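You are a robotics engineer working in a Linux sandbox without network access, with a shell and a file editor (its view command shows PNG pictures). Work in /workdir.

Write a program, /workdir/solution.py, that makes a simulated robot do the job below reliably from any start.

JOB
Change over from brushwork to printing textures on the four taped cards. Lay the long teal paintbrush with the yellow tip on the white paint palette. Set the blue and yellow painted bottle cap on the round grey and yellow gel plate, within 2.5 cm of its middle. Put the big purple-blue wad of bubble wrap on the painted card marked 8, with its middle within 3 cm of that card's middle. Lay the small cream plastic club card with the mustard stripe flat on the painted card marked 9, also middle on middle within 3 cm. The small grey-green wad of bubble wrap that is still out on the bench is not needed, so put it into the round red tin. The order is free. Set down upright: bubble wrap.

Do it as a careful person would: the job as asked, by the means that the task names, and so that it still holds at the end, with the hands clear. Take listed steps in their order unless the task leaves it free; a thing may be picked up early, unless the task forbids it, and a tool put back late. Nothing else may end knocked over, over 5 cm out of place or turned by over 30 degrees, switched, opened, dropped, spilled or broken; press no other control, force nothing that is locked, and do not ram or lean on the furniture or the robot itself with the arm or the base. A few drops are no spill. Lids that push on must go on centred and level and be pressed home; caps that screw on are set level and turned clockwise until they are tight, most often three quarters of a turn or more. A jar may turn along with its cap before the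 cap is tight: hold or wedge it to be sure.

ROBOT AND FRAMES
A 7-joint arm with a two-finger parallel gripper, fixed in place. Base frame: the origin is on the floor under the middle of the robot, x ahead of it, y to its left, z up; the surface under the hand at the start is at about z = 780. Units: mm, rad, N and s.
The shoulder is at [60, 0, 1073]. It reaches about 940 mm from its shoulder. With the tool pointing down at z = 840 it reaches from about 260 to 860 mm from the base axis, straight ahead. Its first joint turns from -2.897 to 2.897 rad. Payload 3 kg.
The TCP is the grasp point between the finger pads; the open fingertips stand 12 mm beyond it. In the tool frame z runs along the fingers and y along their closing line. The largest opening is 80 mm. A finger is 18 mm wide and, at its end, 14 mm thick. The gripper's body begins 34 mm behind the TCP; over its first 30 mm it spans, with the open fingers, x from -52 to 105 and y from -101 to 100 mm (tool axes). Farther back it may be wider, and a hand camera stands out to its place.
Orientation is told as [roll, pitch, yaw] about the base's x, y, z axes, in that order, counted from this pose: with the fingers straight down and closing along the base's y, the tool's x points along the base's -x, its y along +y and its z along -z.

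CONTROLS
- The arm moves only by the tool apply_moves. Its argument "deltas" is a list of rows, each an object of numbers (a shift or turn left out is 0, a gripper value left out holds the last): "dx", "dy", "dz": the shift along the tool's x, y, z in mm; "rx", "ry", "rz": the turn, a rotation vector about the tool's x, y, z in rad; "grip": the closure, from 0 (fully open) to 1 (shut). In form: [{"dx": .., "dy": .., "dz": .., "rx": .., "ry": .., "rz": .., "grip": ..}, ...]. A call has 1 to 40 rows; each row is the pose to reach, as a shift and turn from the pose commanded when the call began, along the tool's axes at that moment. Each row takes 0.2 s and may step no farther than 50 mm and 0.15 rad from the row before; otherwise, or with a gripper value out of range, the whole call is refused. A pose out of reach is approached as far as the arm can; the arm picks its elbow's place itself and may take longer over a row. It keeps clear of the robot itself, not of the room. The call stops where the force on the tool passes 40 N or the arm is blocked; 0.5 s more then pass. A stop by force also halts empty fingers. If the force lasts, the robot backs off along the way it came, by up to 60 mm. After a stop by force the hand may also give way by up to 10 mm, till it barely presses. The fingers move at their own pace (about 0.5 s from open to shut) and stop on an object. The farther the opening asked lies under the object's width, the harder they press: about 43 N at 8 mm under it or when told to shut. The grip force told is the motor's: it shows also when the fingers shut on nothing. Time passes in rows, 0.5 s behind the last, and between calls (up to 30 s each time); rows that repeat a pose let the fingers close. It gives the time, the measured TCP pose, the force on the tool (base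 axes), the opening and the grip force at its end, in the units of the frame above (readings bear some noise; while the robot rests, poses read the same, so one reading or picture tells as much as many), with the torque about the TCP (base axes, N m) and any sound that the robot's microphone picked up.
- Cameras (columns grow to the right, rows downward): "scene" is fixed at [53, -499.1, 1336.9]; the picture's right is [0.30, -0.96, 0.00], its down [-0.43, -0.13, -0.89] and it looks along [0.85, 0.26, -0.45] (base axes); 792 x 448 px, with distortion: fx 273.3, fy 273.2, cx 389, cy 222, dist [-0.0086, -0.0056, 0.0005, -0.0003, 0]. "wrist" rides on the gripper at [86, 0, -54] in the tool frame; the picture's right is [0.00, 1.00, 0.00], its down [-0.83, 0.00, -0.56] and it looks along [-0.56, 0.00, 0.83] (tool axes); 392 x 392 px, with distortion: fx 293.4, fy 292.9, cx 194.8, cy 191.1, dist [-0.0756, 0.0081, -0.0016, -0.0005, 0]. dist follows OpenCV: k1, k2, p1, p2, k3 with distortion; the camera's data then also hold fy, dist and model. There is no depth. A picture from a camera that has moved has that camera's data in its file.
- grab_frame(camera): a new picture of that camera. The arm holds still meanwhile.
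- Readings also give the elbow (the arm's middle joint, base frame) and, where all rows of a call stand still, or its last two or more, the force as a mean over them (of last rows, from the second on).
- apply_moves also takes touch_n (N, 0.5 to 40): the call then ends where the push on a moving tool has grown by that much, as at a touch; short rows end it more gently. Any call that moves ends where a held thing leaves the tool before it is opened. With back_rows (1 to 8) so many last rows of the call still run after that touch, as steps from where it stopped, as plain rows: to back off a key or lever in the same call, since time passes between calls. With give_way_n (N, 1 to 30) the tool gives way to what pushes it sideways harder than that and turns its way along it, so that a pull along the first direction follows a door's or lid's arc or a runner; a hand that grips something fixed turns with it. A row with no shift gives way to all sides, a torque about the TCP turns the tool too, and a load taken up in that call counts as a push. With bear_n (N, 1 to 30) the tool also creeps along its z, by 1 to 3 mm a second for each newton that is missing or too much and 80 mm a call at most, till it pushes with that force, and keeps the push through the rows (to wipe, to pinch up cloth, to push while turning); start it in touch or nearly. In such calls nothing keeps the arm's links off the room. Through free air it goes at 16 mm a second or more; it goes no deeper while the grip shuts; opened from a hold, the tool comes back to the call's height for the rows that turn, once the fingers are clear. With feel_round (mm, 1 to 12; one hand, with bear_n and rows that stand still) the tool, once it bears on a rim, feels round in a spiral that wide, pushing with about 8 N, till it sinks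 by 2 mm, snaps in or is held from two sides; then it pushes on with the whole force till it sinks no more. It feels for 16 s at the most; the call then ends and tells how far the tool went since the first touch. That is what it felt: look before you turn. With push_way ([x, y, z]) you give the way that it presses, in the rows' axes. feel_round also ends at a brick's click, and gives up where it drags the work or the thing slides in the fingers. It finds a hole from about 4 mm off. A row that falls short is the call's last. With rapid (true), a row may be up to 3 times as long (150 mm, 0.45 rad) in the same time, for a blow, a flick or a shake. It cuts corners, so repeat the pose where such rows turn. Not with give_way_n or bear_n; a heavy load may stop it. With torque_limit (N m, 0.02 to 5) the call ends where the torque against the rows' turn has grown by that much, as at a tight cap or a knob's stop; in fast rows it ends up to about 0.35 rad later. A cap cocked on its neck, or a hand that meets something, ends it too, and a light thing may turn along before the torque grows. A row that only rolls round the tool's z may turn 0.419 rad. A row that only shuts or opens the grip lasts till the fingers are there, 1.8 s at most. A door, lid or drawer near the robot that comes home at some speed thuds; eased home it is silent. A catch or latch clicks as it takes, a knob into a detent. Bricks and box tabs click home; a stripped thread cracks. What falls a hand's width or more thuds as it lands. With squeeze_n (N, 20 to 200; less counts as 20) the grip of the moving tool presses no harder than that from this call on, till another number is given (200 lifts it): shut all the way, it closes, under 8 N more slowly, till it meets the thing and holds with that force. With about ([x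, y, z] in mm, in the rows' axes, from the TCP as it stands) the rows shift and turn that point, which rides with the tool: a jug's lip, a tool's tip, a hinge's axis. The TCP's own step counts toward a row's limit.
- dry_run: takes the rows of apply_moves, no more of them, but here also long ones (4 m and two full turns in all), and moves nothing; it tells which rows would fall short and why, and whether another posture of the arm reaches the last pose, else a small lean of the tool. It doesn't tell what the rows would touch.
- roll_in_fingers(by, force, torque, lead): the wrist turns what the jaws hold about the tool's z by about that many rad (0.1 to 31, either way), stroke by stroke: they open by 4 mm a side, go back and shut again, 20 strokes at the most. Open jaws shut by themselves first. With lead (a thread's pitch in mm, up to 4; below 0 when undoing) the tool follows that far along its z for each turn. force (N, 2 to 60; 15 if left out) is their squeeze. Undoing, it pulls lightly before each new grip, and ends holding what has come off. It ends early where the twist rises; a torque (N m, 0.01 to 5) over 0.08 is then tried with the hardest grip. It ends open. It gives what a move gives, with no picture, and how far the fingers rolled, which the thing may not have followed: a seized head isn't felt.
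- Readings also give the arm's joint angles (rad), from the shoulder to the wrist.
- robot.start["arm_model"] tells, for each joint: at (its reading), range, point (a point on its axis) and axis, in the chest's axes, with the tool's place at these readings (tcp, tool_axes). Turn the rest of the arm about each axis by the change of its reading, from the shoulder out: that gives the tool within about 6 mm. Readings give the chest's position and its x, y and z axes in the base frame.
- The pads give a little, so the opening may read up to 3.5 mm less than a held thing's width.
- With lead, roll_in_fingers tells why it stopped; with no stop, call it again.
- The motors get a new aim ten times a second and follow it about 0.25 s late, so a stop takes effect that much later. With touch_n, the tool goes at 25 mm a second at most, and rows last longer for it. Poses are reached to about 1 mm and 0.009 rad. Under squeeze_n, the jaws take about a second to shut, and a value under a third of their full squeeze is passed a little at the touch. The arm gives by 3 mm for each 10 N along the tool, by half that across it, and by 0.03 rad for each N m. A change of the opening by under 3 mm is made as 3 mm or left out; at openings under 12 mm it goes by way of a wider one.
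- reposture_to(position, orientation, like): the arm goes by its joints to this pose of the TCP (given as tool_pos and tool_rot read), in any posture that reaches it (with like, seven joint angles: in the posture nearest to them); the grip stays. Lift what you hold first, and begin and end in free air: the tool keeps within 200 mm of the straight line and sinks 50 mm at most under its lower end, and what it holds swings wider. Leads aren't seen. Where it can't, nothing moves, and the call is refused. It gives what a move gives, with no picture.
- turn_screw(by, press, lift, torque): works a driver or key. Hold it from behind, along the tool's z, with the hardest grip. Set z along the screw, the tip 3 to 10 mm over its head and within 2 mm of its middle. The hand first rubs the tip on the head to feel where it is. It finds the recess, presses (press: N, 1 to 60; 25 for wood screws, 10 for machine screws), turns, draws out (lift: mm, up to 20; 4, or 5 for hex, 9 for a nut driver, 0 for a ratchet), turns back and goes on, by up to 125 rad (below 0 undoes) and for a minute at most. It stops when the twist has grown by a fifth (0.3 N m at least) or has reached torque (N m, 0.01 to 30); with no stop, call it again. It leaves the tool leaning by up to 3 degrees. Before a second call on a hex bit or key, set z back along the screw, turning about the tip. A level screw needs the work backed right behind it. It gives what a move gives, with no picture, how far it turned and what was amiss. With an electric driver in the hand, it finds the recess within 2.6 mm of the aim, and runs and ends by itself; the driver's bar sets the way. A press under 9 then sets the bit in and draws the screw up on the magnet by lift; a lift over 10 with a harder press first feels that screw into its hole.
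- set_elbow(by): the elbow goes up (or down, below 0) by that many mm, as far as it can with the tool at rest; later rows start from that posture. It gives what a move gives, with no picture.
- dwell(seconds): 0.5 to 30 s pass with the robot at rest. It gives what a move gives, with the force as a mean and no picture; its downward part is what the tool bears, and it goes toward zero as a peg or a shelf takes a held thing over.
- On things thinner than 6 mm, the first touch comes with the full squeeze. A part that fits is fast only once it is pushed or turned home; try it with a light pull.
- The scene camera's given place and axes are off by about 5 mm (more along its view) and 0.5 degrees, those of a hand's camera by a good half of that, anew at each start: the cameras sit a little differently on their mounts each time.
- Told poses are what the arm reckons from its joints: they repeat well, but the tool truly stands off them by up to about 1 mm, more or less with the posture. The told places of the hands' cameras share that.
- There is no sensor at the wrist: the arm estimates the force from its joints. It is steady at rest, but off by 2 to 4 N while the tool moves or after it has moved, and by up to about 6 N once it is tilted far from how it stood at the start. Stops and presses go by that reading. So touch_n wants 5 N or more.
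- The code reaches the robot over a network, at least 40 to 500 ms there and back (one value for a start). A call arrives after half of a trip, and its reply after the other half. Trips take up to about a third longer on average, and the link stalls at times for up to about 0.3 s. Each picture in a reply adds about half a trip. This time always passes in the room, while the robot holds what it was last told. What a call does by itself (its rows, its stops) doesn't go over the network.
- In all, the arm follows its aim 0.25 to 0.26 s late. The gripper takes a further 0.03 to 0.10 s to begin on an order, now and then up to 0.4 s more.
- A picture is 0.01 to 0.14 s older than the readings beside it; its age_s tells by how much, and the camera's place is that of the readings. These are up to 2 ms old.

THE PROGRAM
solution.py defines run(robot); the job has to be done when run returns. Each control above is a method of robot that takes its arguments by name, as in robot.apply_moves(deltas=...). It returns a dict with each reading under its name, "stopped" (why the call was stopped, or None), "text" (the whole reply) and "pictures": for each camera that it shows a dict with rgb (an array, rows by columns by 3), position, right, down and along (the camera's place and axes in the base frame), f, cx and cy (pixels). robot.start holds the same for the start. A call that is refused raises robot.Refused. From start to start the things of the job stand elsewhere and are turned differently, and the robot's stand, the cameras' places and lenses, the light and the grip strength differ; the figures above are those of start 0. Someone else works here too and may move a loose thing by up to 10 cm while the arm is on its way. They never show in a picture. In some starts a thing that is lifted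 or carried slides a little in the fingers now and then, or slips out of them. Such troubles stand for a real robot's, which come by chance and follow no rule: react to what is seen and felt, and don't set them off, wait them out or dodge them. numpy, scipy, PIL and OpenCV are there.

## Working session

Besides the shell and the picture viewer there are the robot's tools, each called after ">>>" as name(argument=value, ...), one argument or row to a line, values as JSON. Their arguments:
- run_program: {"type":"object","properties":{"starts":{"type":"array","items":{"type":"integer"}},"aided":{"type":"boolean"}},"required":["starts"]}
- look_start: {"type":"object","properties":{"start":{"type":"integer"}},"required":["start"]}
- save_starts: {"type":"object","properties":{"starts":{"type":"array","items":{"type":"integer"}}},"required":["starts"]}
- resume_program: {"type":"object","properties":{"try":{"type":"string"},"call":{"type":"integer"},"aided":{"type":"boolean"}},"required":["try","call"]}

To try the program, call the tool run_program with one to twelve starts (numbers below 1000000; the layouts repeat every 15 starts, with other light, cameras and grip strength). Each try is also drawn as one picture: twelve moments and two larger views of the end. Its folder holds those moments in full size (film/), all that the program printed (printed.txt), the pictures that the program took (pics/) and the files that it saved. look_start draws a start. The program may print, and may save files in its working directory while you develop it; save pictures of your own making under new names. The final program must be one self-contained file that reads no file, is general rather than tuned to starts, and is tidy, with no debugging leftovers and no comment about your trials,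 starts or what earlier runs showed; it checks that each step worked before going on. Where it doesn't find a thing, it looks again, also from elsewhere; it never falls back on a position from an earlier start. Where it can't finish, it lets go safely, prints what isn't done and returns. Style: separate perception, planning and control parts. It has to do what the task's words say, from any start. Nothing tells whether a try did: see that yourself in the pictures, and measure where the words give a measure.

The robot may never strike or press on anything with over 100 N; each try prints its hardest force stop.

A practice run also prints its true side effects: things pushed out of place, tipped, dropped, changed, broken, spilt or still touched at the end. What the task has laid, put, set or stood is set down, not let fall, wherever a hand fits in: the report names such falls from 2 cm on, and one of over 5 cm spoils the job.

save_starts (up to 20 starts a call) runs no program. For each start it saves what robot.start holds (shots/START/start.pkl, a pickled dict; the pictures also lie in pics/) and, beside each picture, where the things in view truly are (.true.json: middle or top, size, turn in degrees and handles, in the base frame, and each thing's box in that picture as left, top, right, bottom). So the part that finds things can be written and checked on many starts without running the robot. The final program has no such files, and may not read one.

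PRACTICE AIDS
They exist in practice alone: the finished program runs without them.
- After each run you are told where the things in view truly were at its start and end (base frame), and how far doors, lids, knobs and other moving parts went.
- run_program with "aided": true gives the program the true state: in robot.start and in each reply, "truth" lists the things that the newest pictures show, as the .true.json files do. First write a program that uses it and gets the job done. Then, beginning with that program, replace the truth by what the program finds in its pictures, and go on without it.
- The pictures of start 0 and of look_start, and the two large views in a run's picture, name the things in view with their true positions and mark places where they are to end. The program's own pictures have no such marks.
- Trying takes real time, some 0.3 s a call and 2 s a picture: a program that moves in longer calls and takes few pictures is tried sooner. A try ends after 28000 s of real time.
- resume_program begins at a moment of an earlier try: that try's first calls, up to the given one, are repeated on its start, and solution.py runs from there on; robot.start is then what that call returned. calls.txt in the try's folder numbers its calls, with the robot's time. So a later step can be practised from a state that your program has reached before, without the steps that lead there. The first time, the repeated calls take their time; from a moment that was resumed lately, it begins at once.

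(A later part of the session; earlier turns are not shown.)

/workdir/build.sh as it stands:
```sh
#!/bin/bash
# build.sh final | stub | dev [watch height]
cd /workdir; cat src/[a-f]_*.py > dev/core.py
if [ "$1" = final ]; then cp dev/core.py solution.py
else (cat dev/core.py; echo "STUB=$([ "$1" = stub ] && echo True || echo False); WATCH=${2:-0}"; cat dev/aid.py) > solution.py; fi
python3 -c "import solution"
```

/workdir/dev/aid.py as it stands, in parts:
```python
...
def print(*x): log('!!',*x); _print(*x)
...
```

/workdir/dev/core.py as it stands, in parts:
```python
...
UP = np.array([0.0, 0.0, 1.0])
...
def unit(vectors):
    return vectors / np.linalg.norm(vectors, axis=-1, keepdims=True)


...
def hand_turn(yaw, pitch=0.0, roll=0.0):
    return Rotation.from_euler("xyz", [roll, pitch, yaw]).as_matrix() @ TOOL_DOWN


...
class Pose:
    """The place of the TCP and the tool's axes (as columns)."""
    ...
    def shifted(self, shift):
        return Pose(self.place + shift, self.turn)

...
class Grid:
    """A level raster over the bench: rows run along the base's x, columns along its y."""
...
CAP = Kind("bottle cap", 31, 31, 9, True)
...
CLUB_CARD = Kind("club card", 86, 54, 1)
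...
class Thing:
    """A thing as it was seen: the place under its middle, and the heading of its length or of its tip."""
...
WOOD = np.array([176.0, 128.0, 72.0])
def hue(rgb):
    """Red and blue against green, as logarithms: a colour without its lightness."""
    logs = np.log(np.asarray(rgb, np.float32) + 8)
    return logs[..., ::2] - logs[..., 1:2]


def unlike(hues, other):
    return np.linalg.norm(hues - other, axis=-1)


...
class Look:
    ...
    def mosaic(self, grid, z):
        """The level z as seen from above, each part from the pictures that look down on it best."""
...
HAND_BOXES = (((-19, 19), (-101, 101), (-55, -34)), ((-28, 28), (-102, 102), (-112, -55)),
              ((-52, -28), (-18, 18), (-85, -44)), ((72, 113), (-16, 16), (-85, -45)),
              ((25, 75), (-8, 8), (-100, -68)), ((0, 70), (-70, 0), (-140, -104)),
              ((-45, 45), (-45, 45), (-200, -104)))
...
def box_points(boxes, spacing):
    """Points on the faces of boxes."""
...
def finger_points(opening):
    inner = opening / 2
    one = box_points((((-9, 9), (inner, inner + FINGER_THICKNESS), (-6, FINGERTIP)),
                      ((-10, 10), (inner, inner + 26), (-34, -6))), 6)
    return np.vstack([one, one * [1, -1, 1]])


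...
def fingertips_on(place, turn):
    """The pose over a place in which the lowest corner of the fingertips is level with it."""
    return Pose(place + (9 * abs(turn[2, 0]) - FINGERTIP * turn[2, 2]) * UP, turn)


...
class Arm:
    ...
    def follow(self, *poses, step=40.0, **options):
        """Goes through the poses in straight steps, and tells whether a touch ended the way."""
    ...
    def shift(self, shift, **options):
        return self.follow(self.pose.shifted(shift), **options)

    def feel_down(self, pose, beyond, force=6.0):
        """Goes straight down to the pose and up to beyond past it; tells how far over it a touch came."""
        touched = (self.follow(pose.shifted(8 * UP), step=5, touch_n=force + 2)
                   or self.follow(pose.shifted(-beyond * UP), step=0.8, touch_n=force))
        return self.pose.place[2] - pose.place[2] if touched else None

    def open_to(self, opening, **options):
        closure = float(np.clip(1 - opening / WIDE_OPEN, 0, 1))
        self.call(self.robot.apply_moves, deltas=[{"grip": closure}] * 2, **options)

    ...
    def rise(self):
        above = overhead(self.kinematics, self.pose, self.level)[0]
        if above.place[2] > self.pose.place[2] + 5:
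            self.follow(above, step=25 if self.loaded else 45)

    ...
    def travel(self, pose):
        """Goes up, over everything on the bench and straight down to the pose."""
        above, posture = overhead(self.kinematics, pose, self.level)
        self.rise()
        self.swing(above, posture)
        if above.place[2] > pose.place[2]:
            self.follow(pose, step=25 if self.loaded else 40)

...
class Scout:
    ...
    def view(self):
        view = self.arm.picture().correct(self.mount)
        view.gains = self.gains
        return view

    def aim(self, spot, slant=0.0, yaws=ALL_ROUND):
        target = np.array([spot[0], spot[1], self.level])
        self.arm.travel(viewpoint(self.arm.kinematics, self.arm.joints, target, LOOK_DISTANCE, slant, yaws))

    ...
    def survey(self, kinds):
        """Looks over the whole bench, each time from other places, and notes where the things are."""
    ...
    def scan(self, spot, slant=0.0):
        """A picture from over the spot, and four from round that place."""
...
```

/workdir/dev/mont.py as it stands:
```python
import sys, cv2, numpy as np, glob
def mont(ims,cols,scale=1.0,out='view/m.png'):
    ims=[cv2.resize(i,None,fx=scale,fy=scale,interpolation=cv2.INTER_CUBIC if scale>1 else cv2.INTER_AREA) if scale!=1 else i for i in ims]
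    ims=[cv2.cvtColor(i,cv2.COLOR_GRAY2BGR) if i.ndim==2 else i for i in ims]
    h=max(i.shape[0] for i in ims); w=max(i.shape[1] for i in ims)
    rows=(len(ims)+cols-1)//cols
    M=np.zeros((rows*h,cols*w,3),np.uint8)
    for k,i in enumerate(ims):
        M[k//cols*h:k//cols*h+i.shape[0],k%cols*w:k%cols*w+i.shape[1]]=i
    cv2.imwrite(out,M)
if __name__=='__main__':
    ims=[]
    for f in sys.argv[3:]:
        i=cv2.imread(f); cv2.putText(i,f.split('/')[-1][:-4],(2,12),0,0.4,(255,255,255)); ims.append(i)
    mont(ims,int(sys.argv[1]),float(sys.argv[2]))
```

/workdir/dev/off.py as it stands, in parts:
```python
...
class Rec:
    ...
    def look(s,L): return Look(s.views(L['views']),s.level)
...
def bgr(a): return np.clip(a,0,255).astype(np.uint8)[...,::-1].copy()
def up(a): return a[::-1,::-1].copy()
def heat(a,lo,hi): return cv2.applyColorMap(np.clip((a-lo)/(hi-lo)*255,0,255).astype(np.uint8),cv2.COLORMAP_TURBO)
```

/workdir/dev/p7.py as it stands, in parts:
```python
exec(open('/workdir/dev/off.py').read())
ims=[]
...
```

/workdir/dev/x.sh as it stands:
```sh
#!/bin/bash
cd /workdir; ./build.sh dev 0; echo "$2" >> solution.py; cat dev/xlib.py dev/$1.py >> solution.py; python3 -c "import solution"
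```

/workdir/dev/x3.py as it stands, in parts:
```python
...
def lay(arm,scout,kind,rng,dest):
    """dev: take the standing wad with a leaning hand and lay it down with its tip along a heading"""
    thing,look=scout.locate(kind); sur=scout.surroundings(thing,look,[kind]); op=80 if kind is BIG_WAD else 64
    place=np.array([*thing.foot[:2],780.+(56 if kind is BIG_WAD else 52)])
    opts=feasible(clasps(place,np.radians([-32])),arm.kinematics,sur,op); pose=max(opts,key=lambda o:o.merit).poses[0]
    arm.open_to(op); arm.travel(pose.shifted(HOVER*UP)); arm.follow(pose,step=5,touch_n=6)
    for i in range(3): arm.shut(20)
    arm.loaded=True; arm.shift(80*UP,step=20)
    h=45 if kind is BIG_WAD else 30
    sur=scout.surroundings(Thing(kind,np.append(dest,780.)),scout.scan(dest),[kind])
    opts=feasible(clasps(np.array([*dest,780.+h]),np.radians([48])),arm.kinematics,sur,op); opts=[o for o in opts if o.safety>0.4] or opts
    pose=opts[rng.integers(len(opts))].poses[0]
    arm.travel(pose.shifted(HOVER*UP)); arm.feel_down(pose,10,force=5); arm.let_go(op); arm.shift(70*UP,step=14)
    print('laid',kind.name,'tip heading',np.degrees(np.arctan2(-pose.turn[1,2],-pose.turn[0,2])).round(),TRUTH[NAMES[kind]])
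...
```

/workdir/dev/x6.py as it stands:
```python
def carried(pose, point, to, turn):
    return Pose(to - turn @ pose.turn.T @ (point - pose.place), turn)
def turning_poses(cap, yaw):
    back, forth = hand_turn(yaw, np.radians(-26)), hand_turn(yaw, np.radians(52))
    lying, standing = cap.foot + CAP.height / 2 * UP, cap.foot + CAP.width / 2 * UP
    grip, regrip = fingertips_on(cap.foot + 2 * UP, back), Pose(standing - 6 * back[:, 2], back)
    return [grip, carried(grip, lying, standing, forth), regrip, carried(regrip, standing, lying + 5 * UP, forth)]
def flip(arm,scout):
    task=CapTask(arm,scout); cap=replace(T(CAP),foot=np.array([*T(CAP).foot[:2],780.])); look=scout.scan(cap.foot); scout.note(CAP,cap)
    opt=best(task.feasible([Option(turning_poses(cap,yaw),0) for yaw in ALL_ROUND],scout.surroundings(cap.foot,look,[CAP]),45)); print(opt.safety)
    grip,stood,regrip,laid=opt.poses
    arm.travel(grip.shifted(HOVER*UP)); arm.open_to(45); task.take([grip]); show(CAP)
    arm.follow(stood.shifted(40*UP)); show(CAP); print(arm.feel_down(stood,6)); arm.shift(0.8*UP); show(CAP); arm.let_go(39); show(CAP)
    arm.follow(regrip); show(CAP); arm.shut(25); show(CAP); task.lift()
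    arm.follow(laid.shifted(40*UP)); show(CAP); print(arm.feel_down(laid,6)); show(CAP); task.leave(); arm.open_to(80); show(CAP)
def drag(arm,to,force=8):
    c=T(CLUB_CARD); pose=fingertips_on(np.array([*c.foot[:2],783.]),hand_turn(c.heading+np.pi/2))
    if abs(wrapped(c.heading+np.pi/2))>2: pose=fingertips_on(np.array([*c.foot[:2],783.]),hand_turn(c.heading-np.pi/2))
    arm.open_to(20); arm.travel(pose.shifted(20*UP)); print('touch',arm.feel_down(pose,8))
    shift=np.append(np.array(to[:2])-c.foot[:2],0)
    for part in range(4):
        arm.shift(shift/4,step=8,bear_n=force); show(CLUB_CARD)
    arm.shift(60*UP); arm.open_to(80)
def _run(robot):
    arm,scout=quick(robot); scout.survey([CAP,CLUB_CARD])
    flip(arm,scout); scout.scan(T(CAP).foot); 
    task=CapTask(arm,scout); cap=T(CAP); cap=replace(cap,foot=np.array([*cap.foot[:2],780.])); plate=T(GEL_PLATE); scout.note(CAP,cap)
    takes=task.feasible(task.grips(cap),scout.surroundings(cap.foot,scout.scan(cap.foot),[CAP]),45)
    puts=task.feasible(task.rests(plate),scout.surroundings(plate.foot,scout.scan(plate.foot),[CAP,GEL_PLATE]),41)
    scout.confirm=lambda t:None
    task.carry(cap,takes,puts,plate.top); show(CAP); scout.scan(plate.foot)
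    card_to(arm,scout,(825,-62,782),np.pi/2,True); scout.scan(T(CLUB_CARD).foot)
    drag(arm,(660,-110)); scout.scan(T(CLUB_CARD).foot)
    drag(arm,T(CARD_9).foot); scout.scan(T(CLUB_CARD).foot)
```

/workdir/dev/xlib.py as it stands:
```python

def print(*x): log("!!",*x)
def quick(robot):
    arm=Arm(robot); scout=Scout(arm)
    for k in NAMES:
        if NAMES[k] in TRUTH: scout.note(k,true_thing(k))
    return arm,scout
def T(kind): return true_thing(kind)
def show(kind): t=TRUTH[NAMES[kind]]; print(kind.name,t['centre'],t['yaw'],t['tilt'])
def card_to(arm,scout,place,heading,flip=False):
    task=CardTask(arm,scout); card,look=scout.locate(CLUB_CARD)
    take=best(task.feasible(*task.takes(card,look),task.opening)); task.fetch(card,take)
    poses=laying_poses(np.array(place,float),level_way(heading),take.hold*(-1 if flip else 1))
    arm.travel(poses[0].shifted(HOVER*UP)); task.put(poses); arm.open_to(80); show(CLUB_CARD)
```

```bash
cd /workdir; python3 - <<'E'
s=open('dev/x6.py').read()
a=s.index('def turning_poses'); b=s.index('def flip')
s=s[:a]+'''def turning_poses(cap, yaw):
    back, forth, down = (hand_turn(yaw, pitch) for pitch in np.radians([-27, 53, 46]))
    lying, standing = cap.foot + CAP.height / 2 * UP, cap.foot + (CAP.width / 2 + 0.5) * UP
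    grip = fingertips_on(cap.foot + 2 * UP - 3 * unit(back[:, 2] * [1, 1, 0]), back)
    regrip = Pose(standing - 6 * back[:, 2], back)
    return [grip, carried(grip, lying, standing, forth), regrip, carried(regrip, standing, cap.foot + 11 * UP, down)]
'''+s[b:]
open('dev/x6.py','w').write(s)
exec(open('/workdir/dev/off.py').read())
exec(s[:s.index('def flip')])
for p in turning_poses(Thing(CAP,np.array([450,430,780.])),0):
    print(p.place,(box_points(HAND_BOXES,14)@p.turn.T+p.place)[:,2].min(),(finger_points(45)@p.turn.T+p.place)[:,2].min())
E
dev/x.sh x6
```

```text
[447.   430.   796.78] 785.5723599058241 782.0
[461.57 430.   801.09] 786.0372888282969 786.6769744638158
[447.28 430.   801.35] 790.140406263038 786.5680463572139
[454.32 430.   795.17] 788.3272489053401 780.3579915741982
```

>>> run_program(
  starts=[0],
  aided=true,
)

```text
start 0: the program ran to its end; ended at 92 s after 44 calls; force stops 0; side effects: none; picture: runs/027_start0/film.png
truly, at the start (base frame, mm): round paintbrush middle [682.0, 92.0, 787.0], turned 75.0 degrees; paint palette middle [675.0, 247.0, 788.0], turned -89.0 degrees; large painted bottle cap middle [449.0, 432.0, 784.0], turned -19.0 degrees; round gel plate middle [824.0, 265.0, 784.0], turned -90.0 degrees; blue bubble wrap wad middle [470.0, 161.0, 823.0], turned -89.0 degrees; number 8 card top [825.0, 93.0, 782.0], turned -90.0 degrees; green bubble wrap wad middle [413.0, 322.0, 817.0], turned 20.0 degrees; red scrap tin middle [416.0, -172.0, 819.0], turned -18.0 degrees; plastic club card middle [380.0, 137.0, 797.0], turned -90.0 degrees; number 9 card top [728.0, -62.0, 782.0], turned -90.0 degrees; black marker middle [553.0, 302.0, 788.0], turned -137.0 degrees; black ink pad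 lid middle [593.0, 476.0, 794.0], turned -138.0 degrees; ochre paint tube cap middle [613.0, 360.0, 799.0], turned 118.0 degrees; white paper scrap middle [604.0, 404.0, 780.0], its own corners [[570.0, 409.0, 780.0], [578.0, 344.0, 780.0], [633.0, 420.0, 780.0], [633.0, 447.0, 780.0]], 100% lying open; black ink pad middle [593.0, 476.0, 787.0], turned -138.0 degrees; punch button middle [662.0, 443.0, 808.0], slid to -0.0 (shut 0.0, open 4.0)
truly, at the end (base frame, mm): round paintbrush middle [682.0, 92.0, 787.0], turned 75.0 degrees; paint palette middle [675.0, 247.0, 788.0], turned -89.0 degrees; large painted bottle cap middle [384.0, 370.0, 784.0], turned -9.0 degrees; round gel plate middle [824.0, 265.0, 784.0], turned -90.0 degrees; blue bubble wrap wad middle [470.0, 161.0, 823.0], turned -89.0 degrees; number 8 card top [825.0, 93.0, 782.0], turned -90.0 degrees; green bubble wrap wad middle [413.0, 322.0, 817.0], turned 20.0 degrees; red scrap tin middle [416.0, -172.0, 819.0], turned -18.0 degrees; plastic club card middle [380.0, 137.0, 797.0], turned -90.0 degrees; number 9 card top [728.0, -62.0, 782.0], turned -90.0 degrees; black ink pad lid middle [593.0, 476.0, 794.0], turned -138.0 degrees; black ink pad middle [593.0, 476.0, 787.0], turned -138.0 degrees; white paper scrap middle [604.0, 404.0, 780.0], its own corners [[570.0, 409.0, 780.0], [578.0, 344.0, 780.0], [633.0, 420.0, 780.0], [633.0, 447.0, 780.0]], 100% lying open; black marker middle [553.0, 302.0, 788.0], turned -137.0 degrees; ochre paint tube cap middle [613.0, 360.0, 799.0], turned 118.0 degrees; ochre paint tube middle [657.0, 384.0, 791.0], turned 118.0 degrees
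truly, parts that move: punch button slides from 0 (shut) to 4 (open) mm: -0 at the start, -0 to -0 on the way, -0 at the end; pliers handle turns from 0 (shut) to 40 (open) degrees: 4.4 at the start, 4.4 to 4.4 on the way, 4.4 at the end; water mister pump slides from 0 (shut) to 6 (open) mm: -0 at the start, -0 to -0 on the way, -0 at the end
```

```bash
cd /workdir; cut -c1-160 runs/027_start0/log.txt | grep -vE "^ *(File|~|return|r=|raise)" | tail -12; python3 - <<'E'
s=open('dev/x6.py').read()
s=s.replace("    flip(arm,scout); scout.scan(T(CAP).foot); \n","""    for i in range(3):
        try: flip(arm,scout); break
        except Trouble as t: print(t); arm.open_to(45); arm.rise(); arm.open_to(80)
    scout.scan(T(CAP).foot)
""")
open('dev/x6.py','w').write(s)
E
dev/x.sh x6
```

```text
40 apply [450.0, 428.9, 804.9] [-0.   -0.47  1.74] F [2.2, 0.1, 2.1] w 45.0 0.1 {'touch_n': 8.0}  
41 apply [449.4, 429.1, 795.3] [-0.   -0.47  1.75] F [-0.1, -1.5, 2.3] w 45.0 0.1 {'touch_n': 6.0} stopped in row 17: the force on the tool changed by as much  
42 apply [449.1, 429.2, 797.4] [-0.   -0.47  1.75] F [-0.3, 0.0, 1.0] w 45.0 0.0   
43 apply [449.2, 429.2, 797.3] [-0.   -0.47  1.75] F [-0.3, 0.1, 1.0] w 0.0 24.9 {'squeeze_n': 25}  
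44 apply [449.2, 429.2, 797.3] [-0.   -0.47  1.75] F [-0.4, -0.1, 0.9] w 45.1 0.1   
!! Traceback (most recent call last):
    try: _run(Proxy(robot))
    flip(arm,scout); scout.scan(T(CAP).foot);
    arm.travel(grip.shifted(HOVER*UP)); arm.open_to(45); task.take([grip]); show(CAP)
<run_path>.Trouble: the fingers did not close on it

end cpu 19
```

>>> run_program(
  starts=[0],
  aided=true,
)

```text
start 0: the program ran to its end; ended at 438 s after 222 calls; force stops 0; side effects: letter at tipped; letter Q tipped; tape right was pushed out of place; picture: runs/028_start0/film.png
truly, at the start (base frame, mm): round paintbrush middle [682.0, 92.0, 787.0], turned 75.0 degrees; paint palette middle [675.0, 247.0, 788.0], turned -89.0 degrees; large painted bottle cap middle [449.0, 432.0, 784.0], turned -19.0 degrees; round gel plate middle [824.0, 265.0, 784.0], turned -90.0 degrees; blue bubble wrap wad middle [470.0, 161.0, 823.0], turned -89.0 degrees; number 8 card top [825.0, 93.0, 782.0], turned -90.0 degrees; green bubble wrap wad middle [413.0, 322.0, 817.0], turned 20.0 degrees; red scrap tin middle [416.0, -172.0, 819.0], turned -18.0 degrees; plastic club card middle [380.0, 137.0, 797.0], turned -90.0 degrees; number 9 card top [728.0, -62.0, 782.0], turned -90.0 degrees; black marker middle [553.0, 302.0, 788.0], turned -137.0 degrees; black ink pad lid middle [593.0, 476.0, 794.0], turned -138.0 degrees; ochre paint tube cap middle [613.0, 360.0, 799.0], turned 118.0 degrees; white paper scrap middle [604.0, 404.0, 780.0], its own corners [[570.0, 409.0, 780.0], [578.0, 344.0, 780.0], [633.0, 420.0, 780.0], [633.0, 447.0, 780.0]], 100% lying open; black ink pad middle [593.0, 476.0, 787.0], turned -138.0 degrees; punch button middle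 [662.0, 443.0, 808.0], slid to -0.0 (shut 0.0, open 4.0)
truly, at the end (base frame, mm): round paintbrush middle [654.0, 99.0, 787.0], turned 62.0 degrees; paint palette middle [665.0, 250.0, 788.0], turned -91.0 degrees; large painted bottle cap middle [815.0, 261.0, 791.0], turned -65.0 degrees; round gel plate middle [813.0, 262.0, 784.0], turned -92.0 degrees; blue bubble wrap wad middle [470.0, 161.0, 823.0], turned -89.0 degrees; number 8 card top [795.0, 71.0, 782.0], turned -100.0 degrees; green bubble wrap wad middle [413.0, 322.0, 817.0], turned 20.0 degrees; red scrap tin middle [416.0, -172.0, 819.0], turned -18.0 degrees; plastic club card middle [771.0, -62.0, 783.0], turned 82.0 degrees; number 9 card top [671.0, -64.0, 782.0], turned -100.0 degrees; water mister pump middle [811.0, -213.0, 915.0], slid to -0.0 (shut 0.0, open 6.0); water mister middle [811.0, -213.0, 842.0], turned 110.0 degrees; right tape strip middle [789.0, -126.0, 798.0], turned -82.0 degrees; top tape strip middle [842.0, -9.0, 797.0], turned -99.0 degrees; middle tape strip middle [777.0, 12.0, 782.0], turned -92.0 degrees; painted card sheet middle [733.0, -2.0, 814.0], turned -100.0 degrees
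truly, parts that move: punch button slides from 0 (shut) to 4 (open) mm: -0 at the start, -0 to -0 on the way, -0 at the end; pliers handle turns from 0 (shut) to 40 (open) degrees: 4.4 at the start, 4.4 to 4.4 on the way, 4.4 at the end; water mister pump slides from 0 (shut) to 6 (open) mm: -0 at the start, -0 to -0 on the way, -0 at the end; date stamp handle slides from 0 (shut) to 12 (open) mm: -0 at the start, -0 to -0 on the way, -0 at the end; front art card turns from 0 (shut) to -138 (open) degrees: 0 at the start, 0 to 0 on the way, 0 at the end
```

```bash
cd /workdir; cut -c1-170 runs/028_start0/log.txt | grep -vE "^ *(File|~|return|r=|raise)|\* (wooden|top|left|right|middle|centre|bottom|number|painted|round|paint|letter)" | sed -n '12,200p'
```

```text
44 apply [449.5, 429.3, 797.6] [ 0.   -0.47  1.74] F [2.2, 0.0, 1.4] w 45.1 0.1   
!! the fingers did not close on it
45 apply [449.5, 429.3, 797.6] [ 0.   -0.47  1.74] F [2.1, 0.1, 1.3] w 45.1 0.1   
!! there is no room for the hand
!! there is no room for the hand
  options 173 661
  plan [504. 372. 795.] [  0.   8. 170.] safety 1.00 cost 0.04
  plan [824. 265. 802.] [  0.   8. 140.] safety 0.87 cost 0.04
103 apply [503.7, 372.3, 880.5] [-0.    0.13  2.97] F [2.0, 0.6, 1.1] w 80.0 0.0   
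104 apply [503.7, 372.2, 880.7] [-0.    0.13  2.97] F [1.6, 0.6, 0.9] w 44.9 0.2   
105 apply [503.9, 371.3, 802.9] [0.   0.14 2.97] F [1.1, -0.1, 0.2] w 44.9 0.0 {'touch_n': 8.0}  
106 apply [504.0, 372.6, 793.8] [0.   0.14 2.97] F [0.8, 1.6, 0.9] w 44.9 0.1 {'touch_n': 6.0} stopped in row 16: the force on the tool changed by as much  
107 apply [503.8, 372.7, 795.7] [0.   0.14 2.97] F [1.3, 1.0, 0.1] w 44.9 0.0   
108 apply [503.8, 372.7, 795.6] [0.   0.14 2.97] F [1.1, 0.8, 0.1] w 29.7 24.3 {'squeeze_n': 25}  
      * large[505.0, 372.0, 845.0] y-20.0 t0 was [505.0, 373.0, 785.0]
109 apply [504.1, 372.0, 855.8] [0.   0.14 2.97] F [2.5, 1.3, -0.2] w 29.7 24.9   
      * large[506.0, 371.0, 1019.0] y-33.0 t0 was [505.0, 372.0, 845.0]
      * large[825.0, 265.0, 959.0] y-63.0 t0 was [506.0, 371.0, 1019.0]
111 repos [824.1, 265.5, 970.7] [0.   0.14 2.44] F [2.3, 1.6, 0.5] w 28.9 25.2   
      * large[825.0, 265.0, 876.0] y-63.0 t0 was [825.0, 265.0, 959.0]
112 apply [823.8, 265.0, 887.1] [0.   0.14 2.44] F [1.9, 1.0, 0.5] w 28.9 25.6   
      * large[825.0, 265.0, 799.0] y-63.0 t0 was [825.0, 265.0, 876.0]
113 apply [824.2, 264.8, 810.1] [-0.    0.13  2.44] F [2.7, 1.1, -1.0] w 28.9 25.3 {'touch_n': 8.0}  
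      * large[825.0, 265.0, 791.0] y-63.0 t0 was [825.0, 265.0, 799.0]
114 apply [824.0, 265.4, 802.4] [0.   0.14 2.44] F [1.2, -0.8, 0.0] w 28.9 25.5 {'touch_n': 6.0} stopped in row 14: the force on the tool changed by as much  
115 apply [824.3, 265.2, 803.2] [0.   0.14 2.44] F [1.2, -0.3, -0.4] w 28.9 25.5   
116 apply [824.3, 265.2, 803.6] [0.   0.14 2.44] F [1.4, -0.3, -0.7] w 40.9 0.1   
117 apply [823.9, 265.0, 873.0] [0.   0.14 2.44] F [2.1, 0.6, -0.8] w 40.9 0.0   
118 apply [823.9, 265.1, 873.0] [0.   0.14 2.44] F [2.0, 1.0, -0.8] w 40.9 0.1   
119 apply [824.2, 265.6, 970.2] [0.   0.14 2.44] F [2.2, 0.8, -1.3] w 40.9 0.0   
120 apply [824.2, 265.6, 970.4] [0.   0.14 2.44] F [1.2, 0.2, -1.3] w 79.9 0.0   
!! bottle cap [825.0, 265.0, 791.0] -63.0 0
  find club card 5 m0.42 r-0.49 [381.7 136.1 797.1] -90  true [380. 137. 796.] -90 err 1.9 t2.0
  support 0.0
146 apply [382.3, 95.0, 889.6] [0.49 0.   0.  ] F [1.8, 0.7, 0.1] w 79.9 0.1   
147 apply [382.1, 94.3, 889.8] [ 0.49 -0.    0.  ] F [2.1, 1.6, 0.4] w 22.7 0.0   
148 apply [381.0, 93.9, 811.4] [ 0.49 -0.    0.  ] F [1.8, 1.0, 0.9] w 22.7 0.0 {'touch_n': 7}  
149 apply [381.9, 94.0, 803.2] [ 0.49 -0.    0.  ] F [1.8, -0.9, 3.2] w 22.6 0.1 {'touch_n': 5} stopped in row 13: the force on the tool changed by as much  
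150 apply [382.1, 101.9, 803.1] [0.48 0.   0.  ] F [2.3, -0.2, 0.2] w 22.7 0.0   
      * plastic[381.0, 139.0, 797.0] y-90.0 t1 was [380.0, 137.0, 797.0]
151 apply [383.0, 102.0, 805.0] [ 0.5 -0.   0. ] F [2.8, -0.1, 5.6] w 16.1 19.1 {'squeeze_n': 20}  
      * plastic[379.0, 163.0, 821.0] y-89.0 t63 was [381.0, 139.0, 797.0]
      * washi[377.0, 111.0, 788.0] y-112.0 t0 was [380.0, 150.0, 788.0]
152 apply [380.8, 142.0, 861.9] [ 0.48  0.01 -0.  ] F [2.5, -1.4, 0.7] w 0.2 42.8   
      * plastic[379.0, 163.0, 819.0] y-89.0 t63 was [379.0, 163.0, 821.0]
153 apply [381.5, 141.9, 859.7] [0.48 0.01 0.  ] F [1.3, 0.1, 0.9] w 0.2 43.0   
      * plastic[379.0, 161.0, 817.0] y-90.0 t59 was [379.0, 163.0, 819.0]
154 apply [381.5, 141.9, 859.6] [ 0.48  0.01 -0.  ] F [1.1, 0.5, 0.8] w 12.2 0.1   
      * plastic[379.0, 164.0, 818.0] y-90.0 t62 was [379.0, 161.0, 817.0]
155 apply [381.6, 151.0, 853.9] [ 0.48  0.01 -0.  ] F [1.6, -0.8, 0.9] w 12.2 0.0   
      * plastic[379.0, 168.0, 820.0] y-90.0 t63 was [379.0, 164.0, 818.0]
156 apply [381.5, 151.1, 854.0] [ 0.48  0.01 -0.  ] F [1.4, -0.9, 0.9] w 0.5 34.1 {'squeeze_n': 20}  
      * plastic[378.0, 169.0, 880.0] y-90.0 t63 was [379.0, 168.0, 820.0]
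157 apply [380.7, 151.3, 914.0] [ 0.48  0.01 -0.  ] F [1.4, -0.8, 0.5] w 0.5 34.6   
      * plastic[378.0, 169.0, 996.0] y-90.0 t63 was [378.0, 169.0, 880.0]
      * plastic[823.0, -67.0, 1001.0] y91.0 t130 was [378.0, 169.0, 996.0]
      * plastic[823.0, -67.0, 901.0] y91.0 t130 was [823.0, -67.0, 1001.0]
160 apply [825.1, -42.6, 930.0] [-0.7  0.   0. ] F [1.5, 0.6, 0.8] w 0.5 34.1   
      * plastic[822.0, -67.0, 823.0] y91.0 t130 was [823.0, -67.0, 901.0]
161 apply [824.5, -43.3, 852.6] [-0.7  0.   0. ] F [1.6, 2.3, -0.6] w 0.5 34.1 {'touch_n': 7}  
      * plastic[822.0, -67.0, 815.0] y91.0 t130 was [822.0, -67.0, 823.0]
162 apply [824.2, -43.0, 844.3] [-0.7  0.   0. ] F [0.9, 1.7, 1.2] w 0.5 34.1 {'touch_n': 5} stopped in row 14: the force on the tool changed by as much  
163 apply [824.5, -43.9, 844.7] [-0.7  0.   0. ] F [1.8, 2.5, 1.2] w 0.5 34.2   
      * plastic[823.0, -64.0, 811.0] y90.0 t138 was [823.0, -68.0, 815.0]
164 apply [824.5, -44.0, 844.7] [-0.7  -0.   -0.01] F [1.6, 2.1, 1.2] w 24.5 0.1   
      * plastic[823.0, -60.0, 783.0] y90.0 t180 was [823.0, -64.0, 811.0]
165 apply [824.8, -1.3, 809.3] [-0.53  0.    0.  ] F [-0.3, 0.5, 0.6] w 24.5 0.0   
166 apply [824.9, -1.5, 869.0] [-0.53  0.    0.  ] F [0.5, 0.3, -0.1] w 24.5 0.0   
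167 apply [825.0, -1.2, 868.7] [-0.52  0.01  0.  ] F [1.4, -0.2, 0.1] w 80.0 0.1   
!! club card [823.0, -60.0, 783.0] 90.0 180
181 apply [823.2, -60.2, 815.8] [-0. -0.  0.] F [1.5, 0.3, -1.4] w 19.9 0.1   
182 apply [823.2, -59.1, 802.5] [0.   0.01 0.  ] F [0.4, 1.6, 0.3] w 19.9 0.2 {'touch_n': 8.0}  
183 apply [823.3, -60.5, 795.7] [ 0. -0.  0.] F [1.3, 1.2, 2.8] w 19.9 0.1 {'touch_n': 6.0} stopped in row 14: the force on the tool changed by as much  
!! touch 0.7000000000000455
      * plastic[815.0, -62.0, 783.0] y91.0 t180 was [823.0, -60.0, 783.0]
184 apply [785.6, -70.9, 795.6] [ 0.   -0.01 -0.  ] F [7.6, 2.4, 8.8] w 19.8 0.0 {'bear_n': 8}  
!! club card [815.0, -62.0, 783.0] 91.0 180
185 apply [744.5, -83.5, 794.5] [ 0.   -0.01 -0.  ] F [6.0, 3.2, 7.7] w 19.9 0.2 {'bear_n': 8}  
!! club card [815.0, -62.0, 783.0] 91.0 180
      * large[822.0, 263.0, 791.0] y-64.0 t0 was [825.0, 265.0, 791.0]
      * plastic[810.0, -64.0, 783.0] y91.0 t180 was [815.0, -62.0, 783.0]
      * craft[776.0, 18.0, 781.0] y-90.0 t0 was [781.0, 19.0, 781.0]
186 apply [704.0, -95.9, 795.6] [ 0.   -0.01 -0.  ] F [6.6, 2.9, 9.4] w 19.8 0.1 {'bear_n': 8}  
!! club card [810.0, -64.0, 783.0] 91.0 180
      * large[815.0, 259.0, 791.0] y-64.0 t0 was [822.0, 263.0, 791.0]
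      * plastic[801.0, -66.0, 783.0] y92.0 t180 was [810.0, -64.0, 783.0]
      * blue[762.0, -240.0, 782.0] yNone tNone was [781.0, -236.0, 782.0]
187 apply [663.1, -108.8, 795.8] [ 0.   -0.01 -0.01] F [6.1, 2.9, 9.3] w 19.9 0.0 {'bear_n': 8}  
!! club card [801.0, -66.0, 783.0] 92.0 180
      * large[816.0, 259.0, 793.0] y-64.0 t1 was [815.0, 259.0, 791.0]
      * blue[762.0, -240.0, 784.0] yNone tNone was [762.0, -240.0, 782.0]
188 apply [659.9, -110.0, 850.8] [ 0.  0. -0.] F [1.0, 1.2, -0.7] w 19.9 0.0   
189 apply [660.4, -110.0, 851.1] [ 0.  0. -0.] F [1.5, 1.3, -0.6] w 80.0 0.1   
      * plastic[797.0, -65.0, 785.0] y91.0 t178 was [799.0, -65.0, 785.0]
      * water[816.0, -213.0, 916.0] yNone tNone was [836.0, -209.0, 915.0]
      * water[815.0, -213.0, 843.0] y110.0 t1 was [836.0, -209.0, 842.0]
      * large[815.0, 261.0, 791.0] y-65.0 t0 was [815.0, 260.0, 793.0]
      * plastic[794.0, -63.0, 790.0] y90.0 t170 was [797.0, -65.0, 785.0]
      * water[811.0, -213.0, 915.0] yNone tNone was [816.0, -213.0, 916.0]
      * blue[905.0, 76.0, 795.0] y-80.0 t0 was [922.0, 83.0, 795.0]
      * craft[762.0, 17.0, 781.0] y-92.0 t0 was [776.0, 18.0, 781.0]
      * water[811.0, -213.0, 842.0] y110.0 t0 was [815.0, -213.0, 843.0]
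203 apply [794.4, -62.8, 814.7] [-0.  0. -0.] F [1.5, -0.1, 1.1] w 19.9 0.0   
      * plastic[793.0, -63.0, 788.0] y90.0 t173 was [794.0, -63.0, 790.0]
204 apply [793.7, -63.0, 804.2] [-0.    0.    0.01] F [2.7, -1.3, 1.7] w 19.8 0.0 {'touch_n': 8.0}  
205 apply [793.7, -62.9, 802.2] [-0.    0.    0.01] F [2.0, -0.4, 2.9] w 19.8 0.2 {'touch_n': 6.0} stopped in row 8: the force on the tool changed by as much a 
!! touch 7.2000000000000455
206 apply [773.4, -62.9, 801.5] [ 0.   -0.01  0.  ] F [6.1, 0.6, 3.8] w 19.8 0.1 {'bear_n': 8}  
!! club card [792.0, -63.0, 786.0] 87.0 175
      * plastic[776.0, -69.0, 786.0] y83.0 t176 was [792.0, -63.0, 786.0]
207 apply [751.8, -62.6, 800.2] [-0.   -0.01  0.  ] F [4.6, 0.9, 6.7] w 19.8 0.0 {'bear_n': 8}  
!! club card [776.0, -69.0, 786.0] 83.0 176
      * plastic[768.0, -71.0, 786.0] y83.0 t176 was [776.0, -69.0, 786.0]
208 apply [727.5, -63.0, 797.6] [ 0.   -0.01  0.  ] F [4.9, 0.3, 4.4] w 19.9 0.2 {'bear_n': 8}  
!! club card [768.0, -71.0, 786.0] 83.0 176
      * plastic[759.0, -70.0, 785.0] y79.0 t177 was [768.0, -71.0, 786.0]
209 apply [706.1, -62.6, 796.9] [ 0.   -0.01  0.  ] F [5.8, 1.0, 4.3] w 19.8 0.1 {'bear_n': 8}  
!! club card [759.0, -70.0, 785.0] 79.0 177
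210 apply [703.5, -62.6, 853.6] [ 0. -0.  0.] F [2.2, 2.4, 0.8] w 19.9 0.1   
      * plastic[759.0, -68.0, 784.0] y79.0 t178 was [759.0, -70.0, 784.0]
211 apply [704.0, -62.8, 853.9] [ 0. -0.  0.] F [2.4, 2.3, 1.2] w 79.8 0.0   
      * plastic[763.0, -66.0, 784.0] y80.0 t179 was [761.0, -67.0, 784.0]
      * plastic[765.0, -65.0, 784.0] y81.0 t179 was [763.0, -66.0, 784.0]
      * plastic[767.0, -64.0, 784.0] y81.0 t179 was [765.0, -65.0, 784.0]
      * plastic[769.0, -63.0, 783.0] y82.0 t179 was [767.0, -64.0, 784.0]
      * plastic[771.0, -62.0, 783.0] y82.0 t179 was [769.0, -63.0, 783.0]
end cpu 56
```

View /workdir/runs/028_start0/film.png

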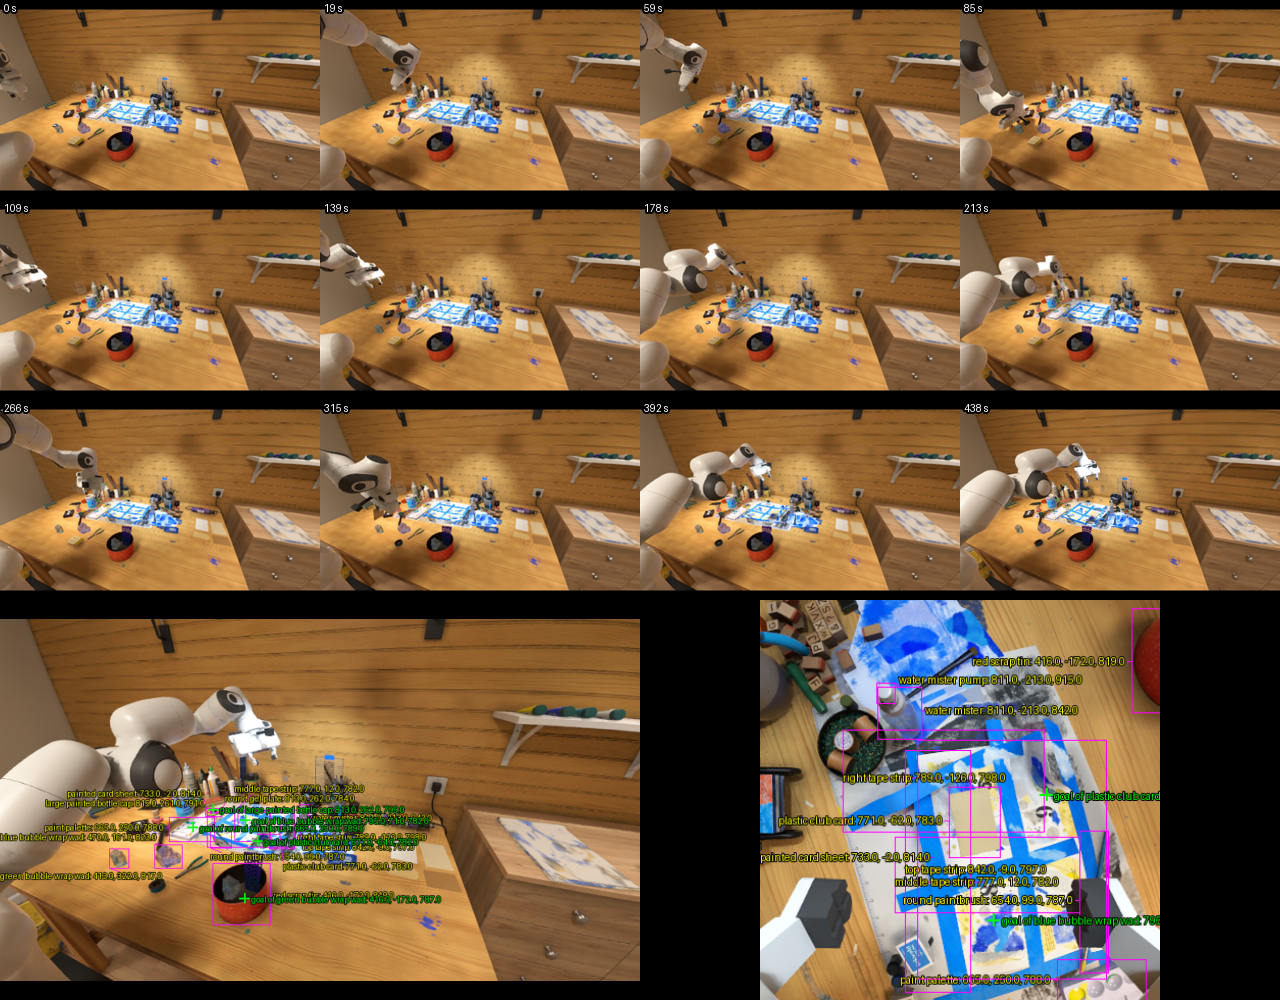

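```bash
cd /workdir
cat > dev/p8.py <<'E'
exec(open('/workdir/dev/off.py').read())
ims=[]
for d in sys.argv[1:]:
    r=Rec(d); look=r.look(r.looks[0]); g=Grid((100,-400),(800,750),3)
    m,seen=look.mosaic(g,r.level)
    ims.append(up(bgr(m))); ims.append(up(heat(unlike(hue(cv2.GaussianBlur(m,(0,0),1)),hue(WOOD)),0,0.4)))
mont(ims,4,1)
E
python3 dev/p8.py runs/022_start5[4-9] runs/020_start47 runs/020_start48
```

```text
(no output)
```

View /workdir/view/m.png

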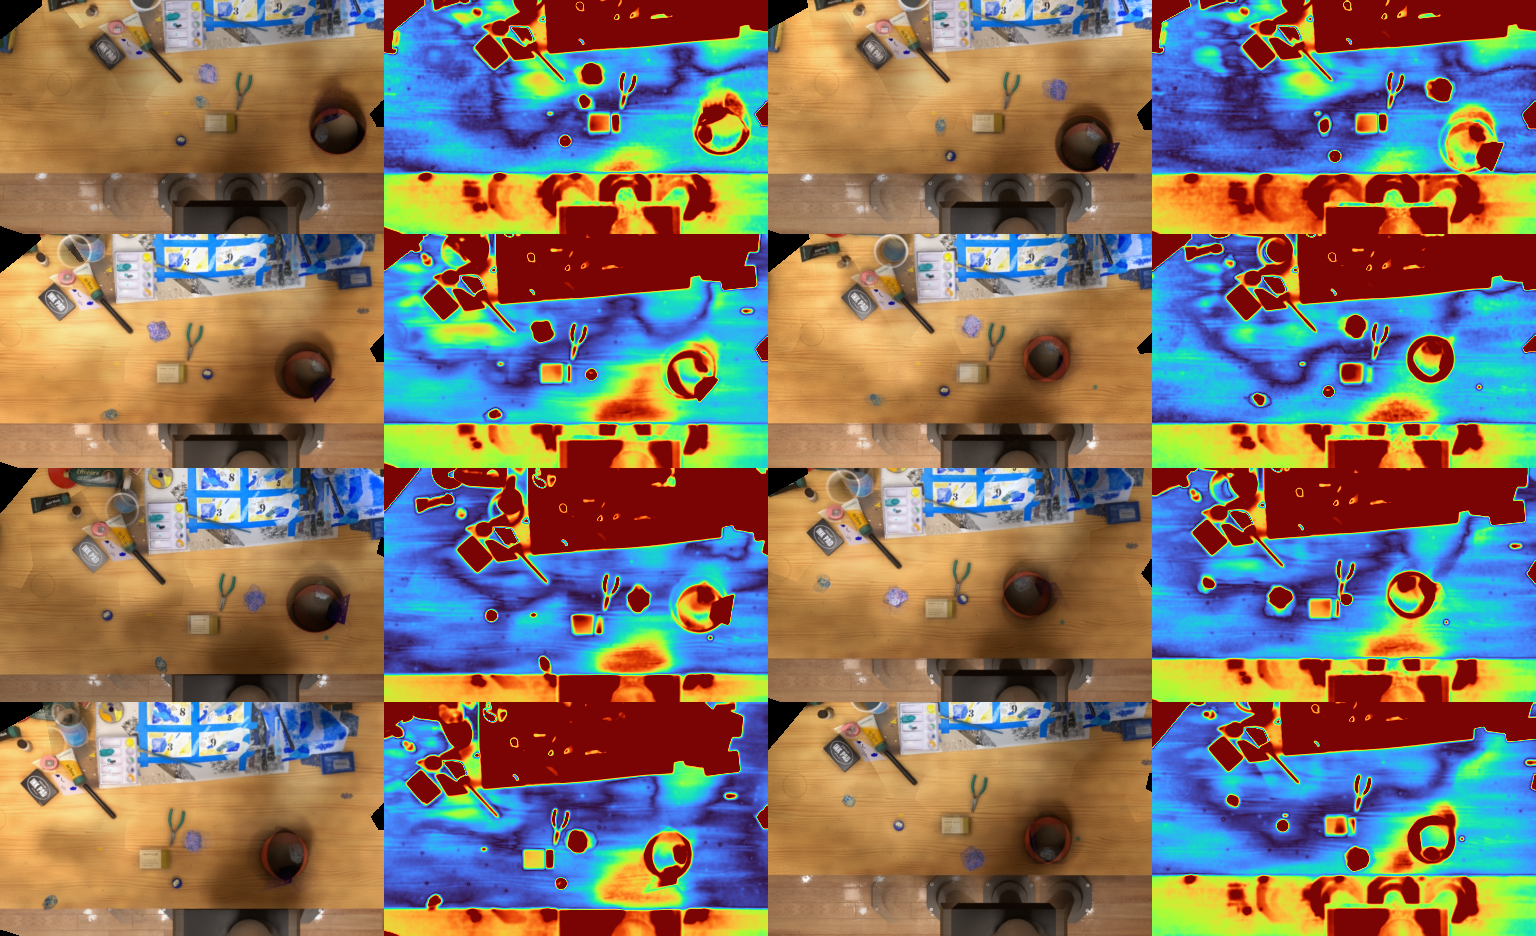

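```bash
cd /workdir; python3 - <<'E'
s=open('dev/x6.py').read()
s=s[:s.index('def drag')]+'''
def drag(arm,shift,turn,force=6,opening=16,pitch=0):
    c=T(CLUB_CARD); shift=np.array([*shift,0.]); way=unit(shift)
    pose=fingertips_on(np.array([*c.foot[:2],781.]),hand_turn(0.5,pitch))
    arm.open_to(opening); arm.travel(pose.shifted(20*UP)); print('touch',arm.feel_down(pose,8)); p=arm.pose
    arm.follow(Pose(p.place+shift,Rotation.from_euler('z',turn).as_matrix()@p.turn),step=8,bear_n=force); show(CLUB_CARD)
    arm.shift(60*UP); arm.open_to(80)
def _run(robot):
    arm,scout=quick(robot); scout.survey([CAP,CLUB_CARD])
    for i in range(3):
        try: flip(arm,scout); break
        except Trouble as t: print(t); arm.open_to(45); arm.rise(); arm.open_to(80)
    scout.scan(T(CAP).foot)
    c=T(CLUB_CARD).foot
    card_to(arm,scout,(c[0]+20,c[1]+130,780),np.pi/2,True); scout.scan(T(CLUB_CARD).foot); scout.aim(T(CLUB_CARD).foot,np.radians(48),T(CLUB_CARD).heading+np.radians([-90,90])); scout.view()
    scout.survey([CAP,CLUB_CARD])
    drag(arm,(60,0),0.6); drag(arm,(-60,0),-1.2,pitch=0.3); drag(arm,(-10,10),0.8); scout.scan(T(CLUB_CARD).foot)
'''
open('dev/x6.py','w').write(s)
E
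dev/x.sh x6; grep -h "find bottle cap 13\|find club card 13\|find purple-blue wad 13" runs/022_start58/log.txt
```

```text
  find bottle cap 13 m0.58 r0.18 [357.8 428.  780.2] -176  true [358. 426. 780.] -177 err 2.0 t5.0
  find club card 13 m0.36 r0.14 [330.5 138.7 794.2] -90  true [330. 137. 796.] -90 err 1.7 t4.1
  find purple-blue wad 13 m0.65 r0.15 [404.9 -10.6 780.2] 0  true [404. -13. 780.] 138 err 2.5 t7.8
```

>>> run_program(
  starts=[58],
  aided=true,
)

```text
start 58: the program ran to its end; ended at 289 s after 185 calls; force stops 0; side effects: paint cap tipped; picture: runs/029_start58/film.png
truly, at the start (base frame, mm): round paintbrush middle [632.0, 92.0, 787.0], turned 75.0 degrees; paint palette middle [625.0, 247.0, 788.0], turned -89.0 degrees; large painted bottle cap middle [358.0, 426.0, 784.0], turned -177.0 degrees; round gel plate middle [774.0, 265.0, 784.0], turned -90.0 degrees; blue bubble wrap wad middle [404.0, -13.0, 823.0], turned 138.0 degrees; number 8 card top [775.0, 93.0, 782.0], turned -90.0 degrees; green bubble wrap wad middle [217.0, 268.0, 817.0], turned 114.0 degrees; red scrap tin middle [380.0, -201.0, 819.0], turned -120.0 degrees; plastic club card middle [330.0, 137.0, 797.0], turned -90.0 degrees; number 9 card top [678.0, -62.0, 782.0], turned -90.0 degrees; black marker middle [503.0, 302.0, 788.0], turned -137.0 degrees; ochre paint tube cap middle [563.0, 360.0, 799.0], turned 118.0 degrees; pliers handle middle [437.0, 82.0, 784.0], turned to 4.4 degrees (shut 0.0, open 40.0); teal pliers middle [421.0, 67.0, 784.0], turned -105.0 degrees; white paper scrap middle [554.0, 404.0, 780.0], its own corners [[520.0, 409.0, 780.0], [528.0, 344.0, 780.0], [583.0, 420.0, 780.0], [583.0, 447.0, 780.0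]], 100% lying open; black ink pad lid middle [543.0, 476.0, 794.0], turned -138.0 degrees
truly, at the end (base frame, mm): round paintbrush middle [632.0, 92.0, 787.0], turned 75.0 degrees; paint palette middle [625.0, 247.0, 788.0], turned -89.0 degrees; large painted bottle cap middle [386.0, 427.0, 784.0], turned -20.0 degrees; round gel plate middle [774.0, 265.0, 784.0], turned -90.0 degrees; blue bubble wrap wad middle [404.0, -13.0, 823.0], turned 138.0 degrees; number 8 card top [775.0, 93.0, 782.0], turned -90.0 degrees; green bubble wrap wad middle [217.0, 268.0, 817.0], turned 114.0 degrees; red scrap tin middle [380.0, -201.0, 819.0], turned -120.0 degrees; plastic club card middle [354.0, 273.0, 781.0], turned -72.0 degrees; number 9 card top [678.0, -62.0, 782.0], turned -90.0 degrees; washi tape roll middle [330.0, 150.0, 788.0], turned -90.0 degrees; black marker middle [503.0, 302.0, 788.0], turned -137.0 degrees; pliers handle middle [437.0, 82.0, 784.0], turned to 4.4 degrees (shut 0.0, open 40.0); teal pliers middle [421.0, 67.0, 784.0], turned -105.0 degrees; ochre paint tube cap middle [563.0, 360.0, 799.0], turned 118.0 degrees; white paper scrap middle [554.0, 404.0, 780.0], its own corners [[520.0, 409.0, 780.0], [528.0, 344.0, 780.0], [583.0, 420.0, 780.0], [583.0, 447.0, 780.0]], 100% lying open
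truly, parts that move: pliers handle turns from 0 (shut) to 40 (open) degrees: 4.4 at the start, 4.4 to 4.4 on the way, 4.4 at the end; punch button slides from 0 (shut) to 4 (open) mm: -0 at the start, -0 to -0 on the way, -0 at the end; water mister pump slides from 0 (shut) to 6 (open) mm: -0 at the start, -0 to -0 on the way, -0 at the end; front art card turns from 0 (shut) to -138 (open) degrees: 0 at the start, 0 to 0 on the way, 0 at the end
```

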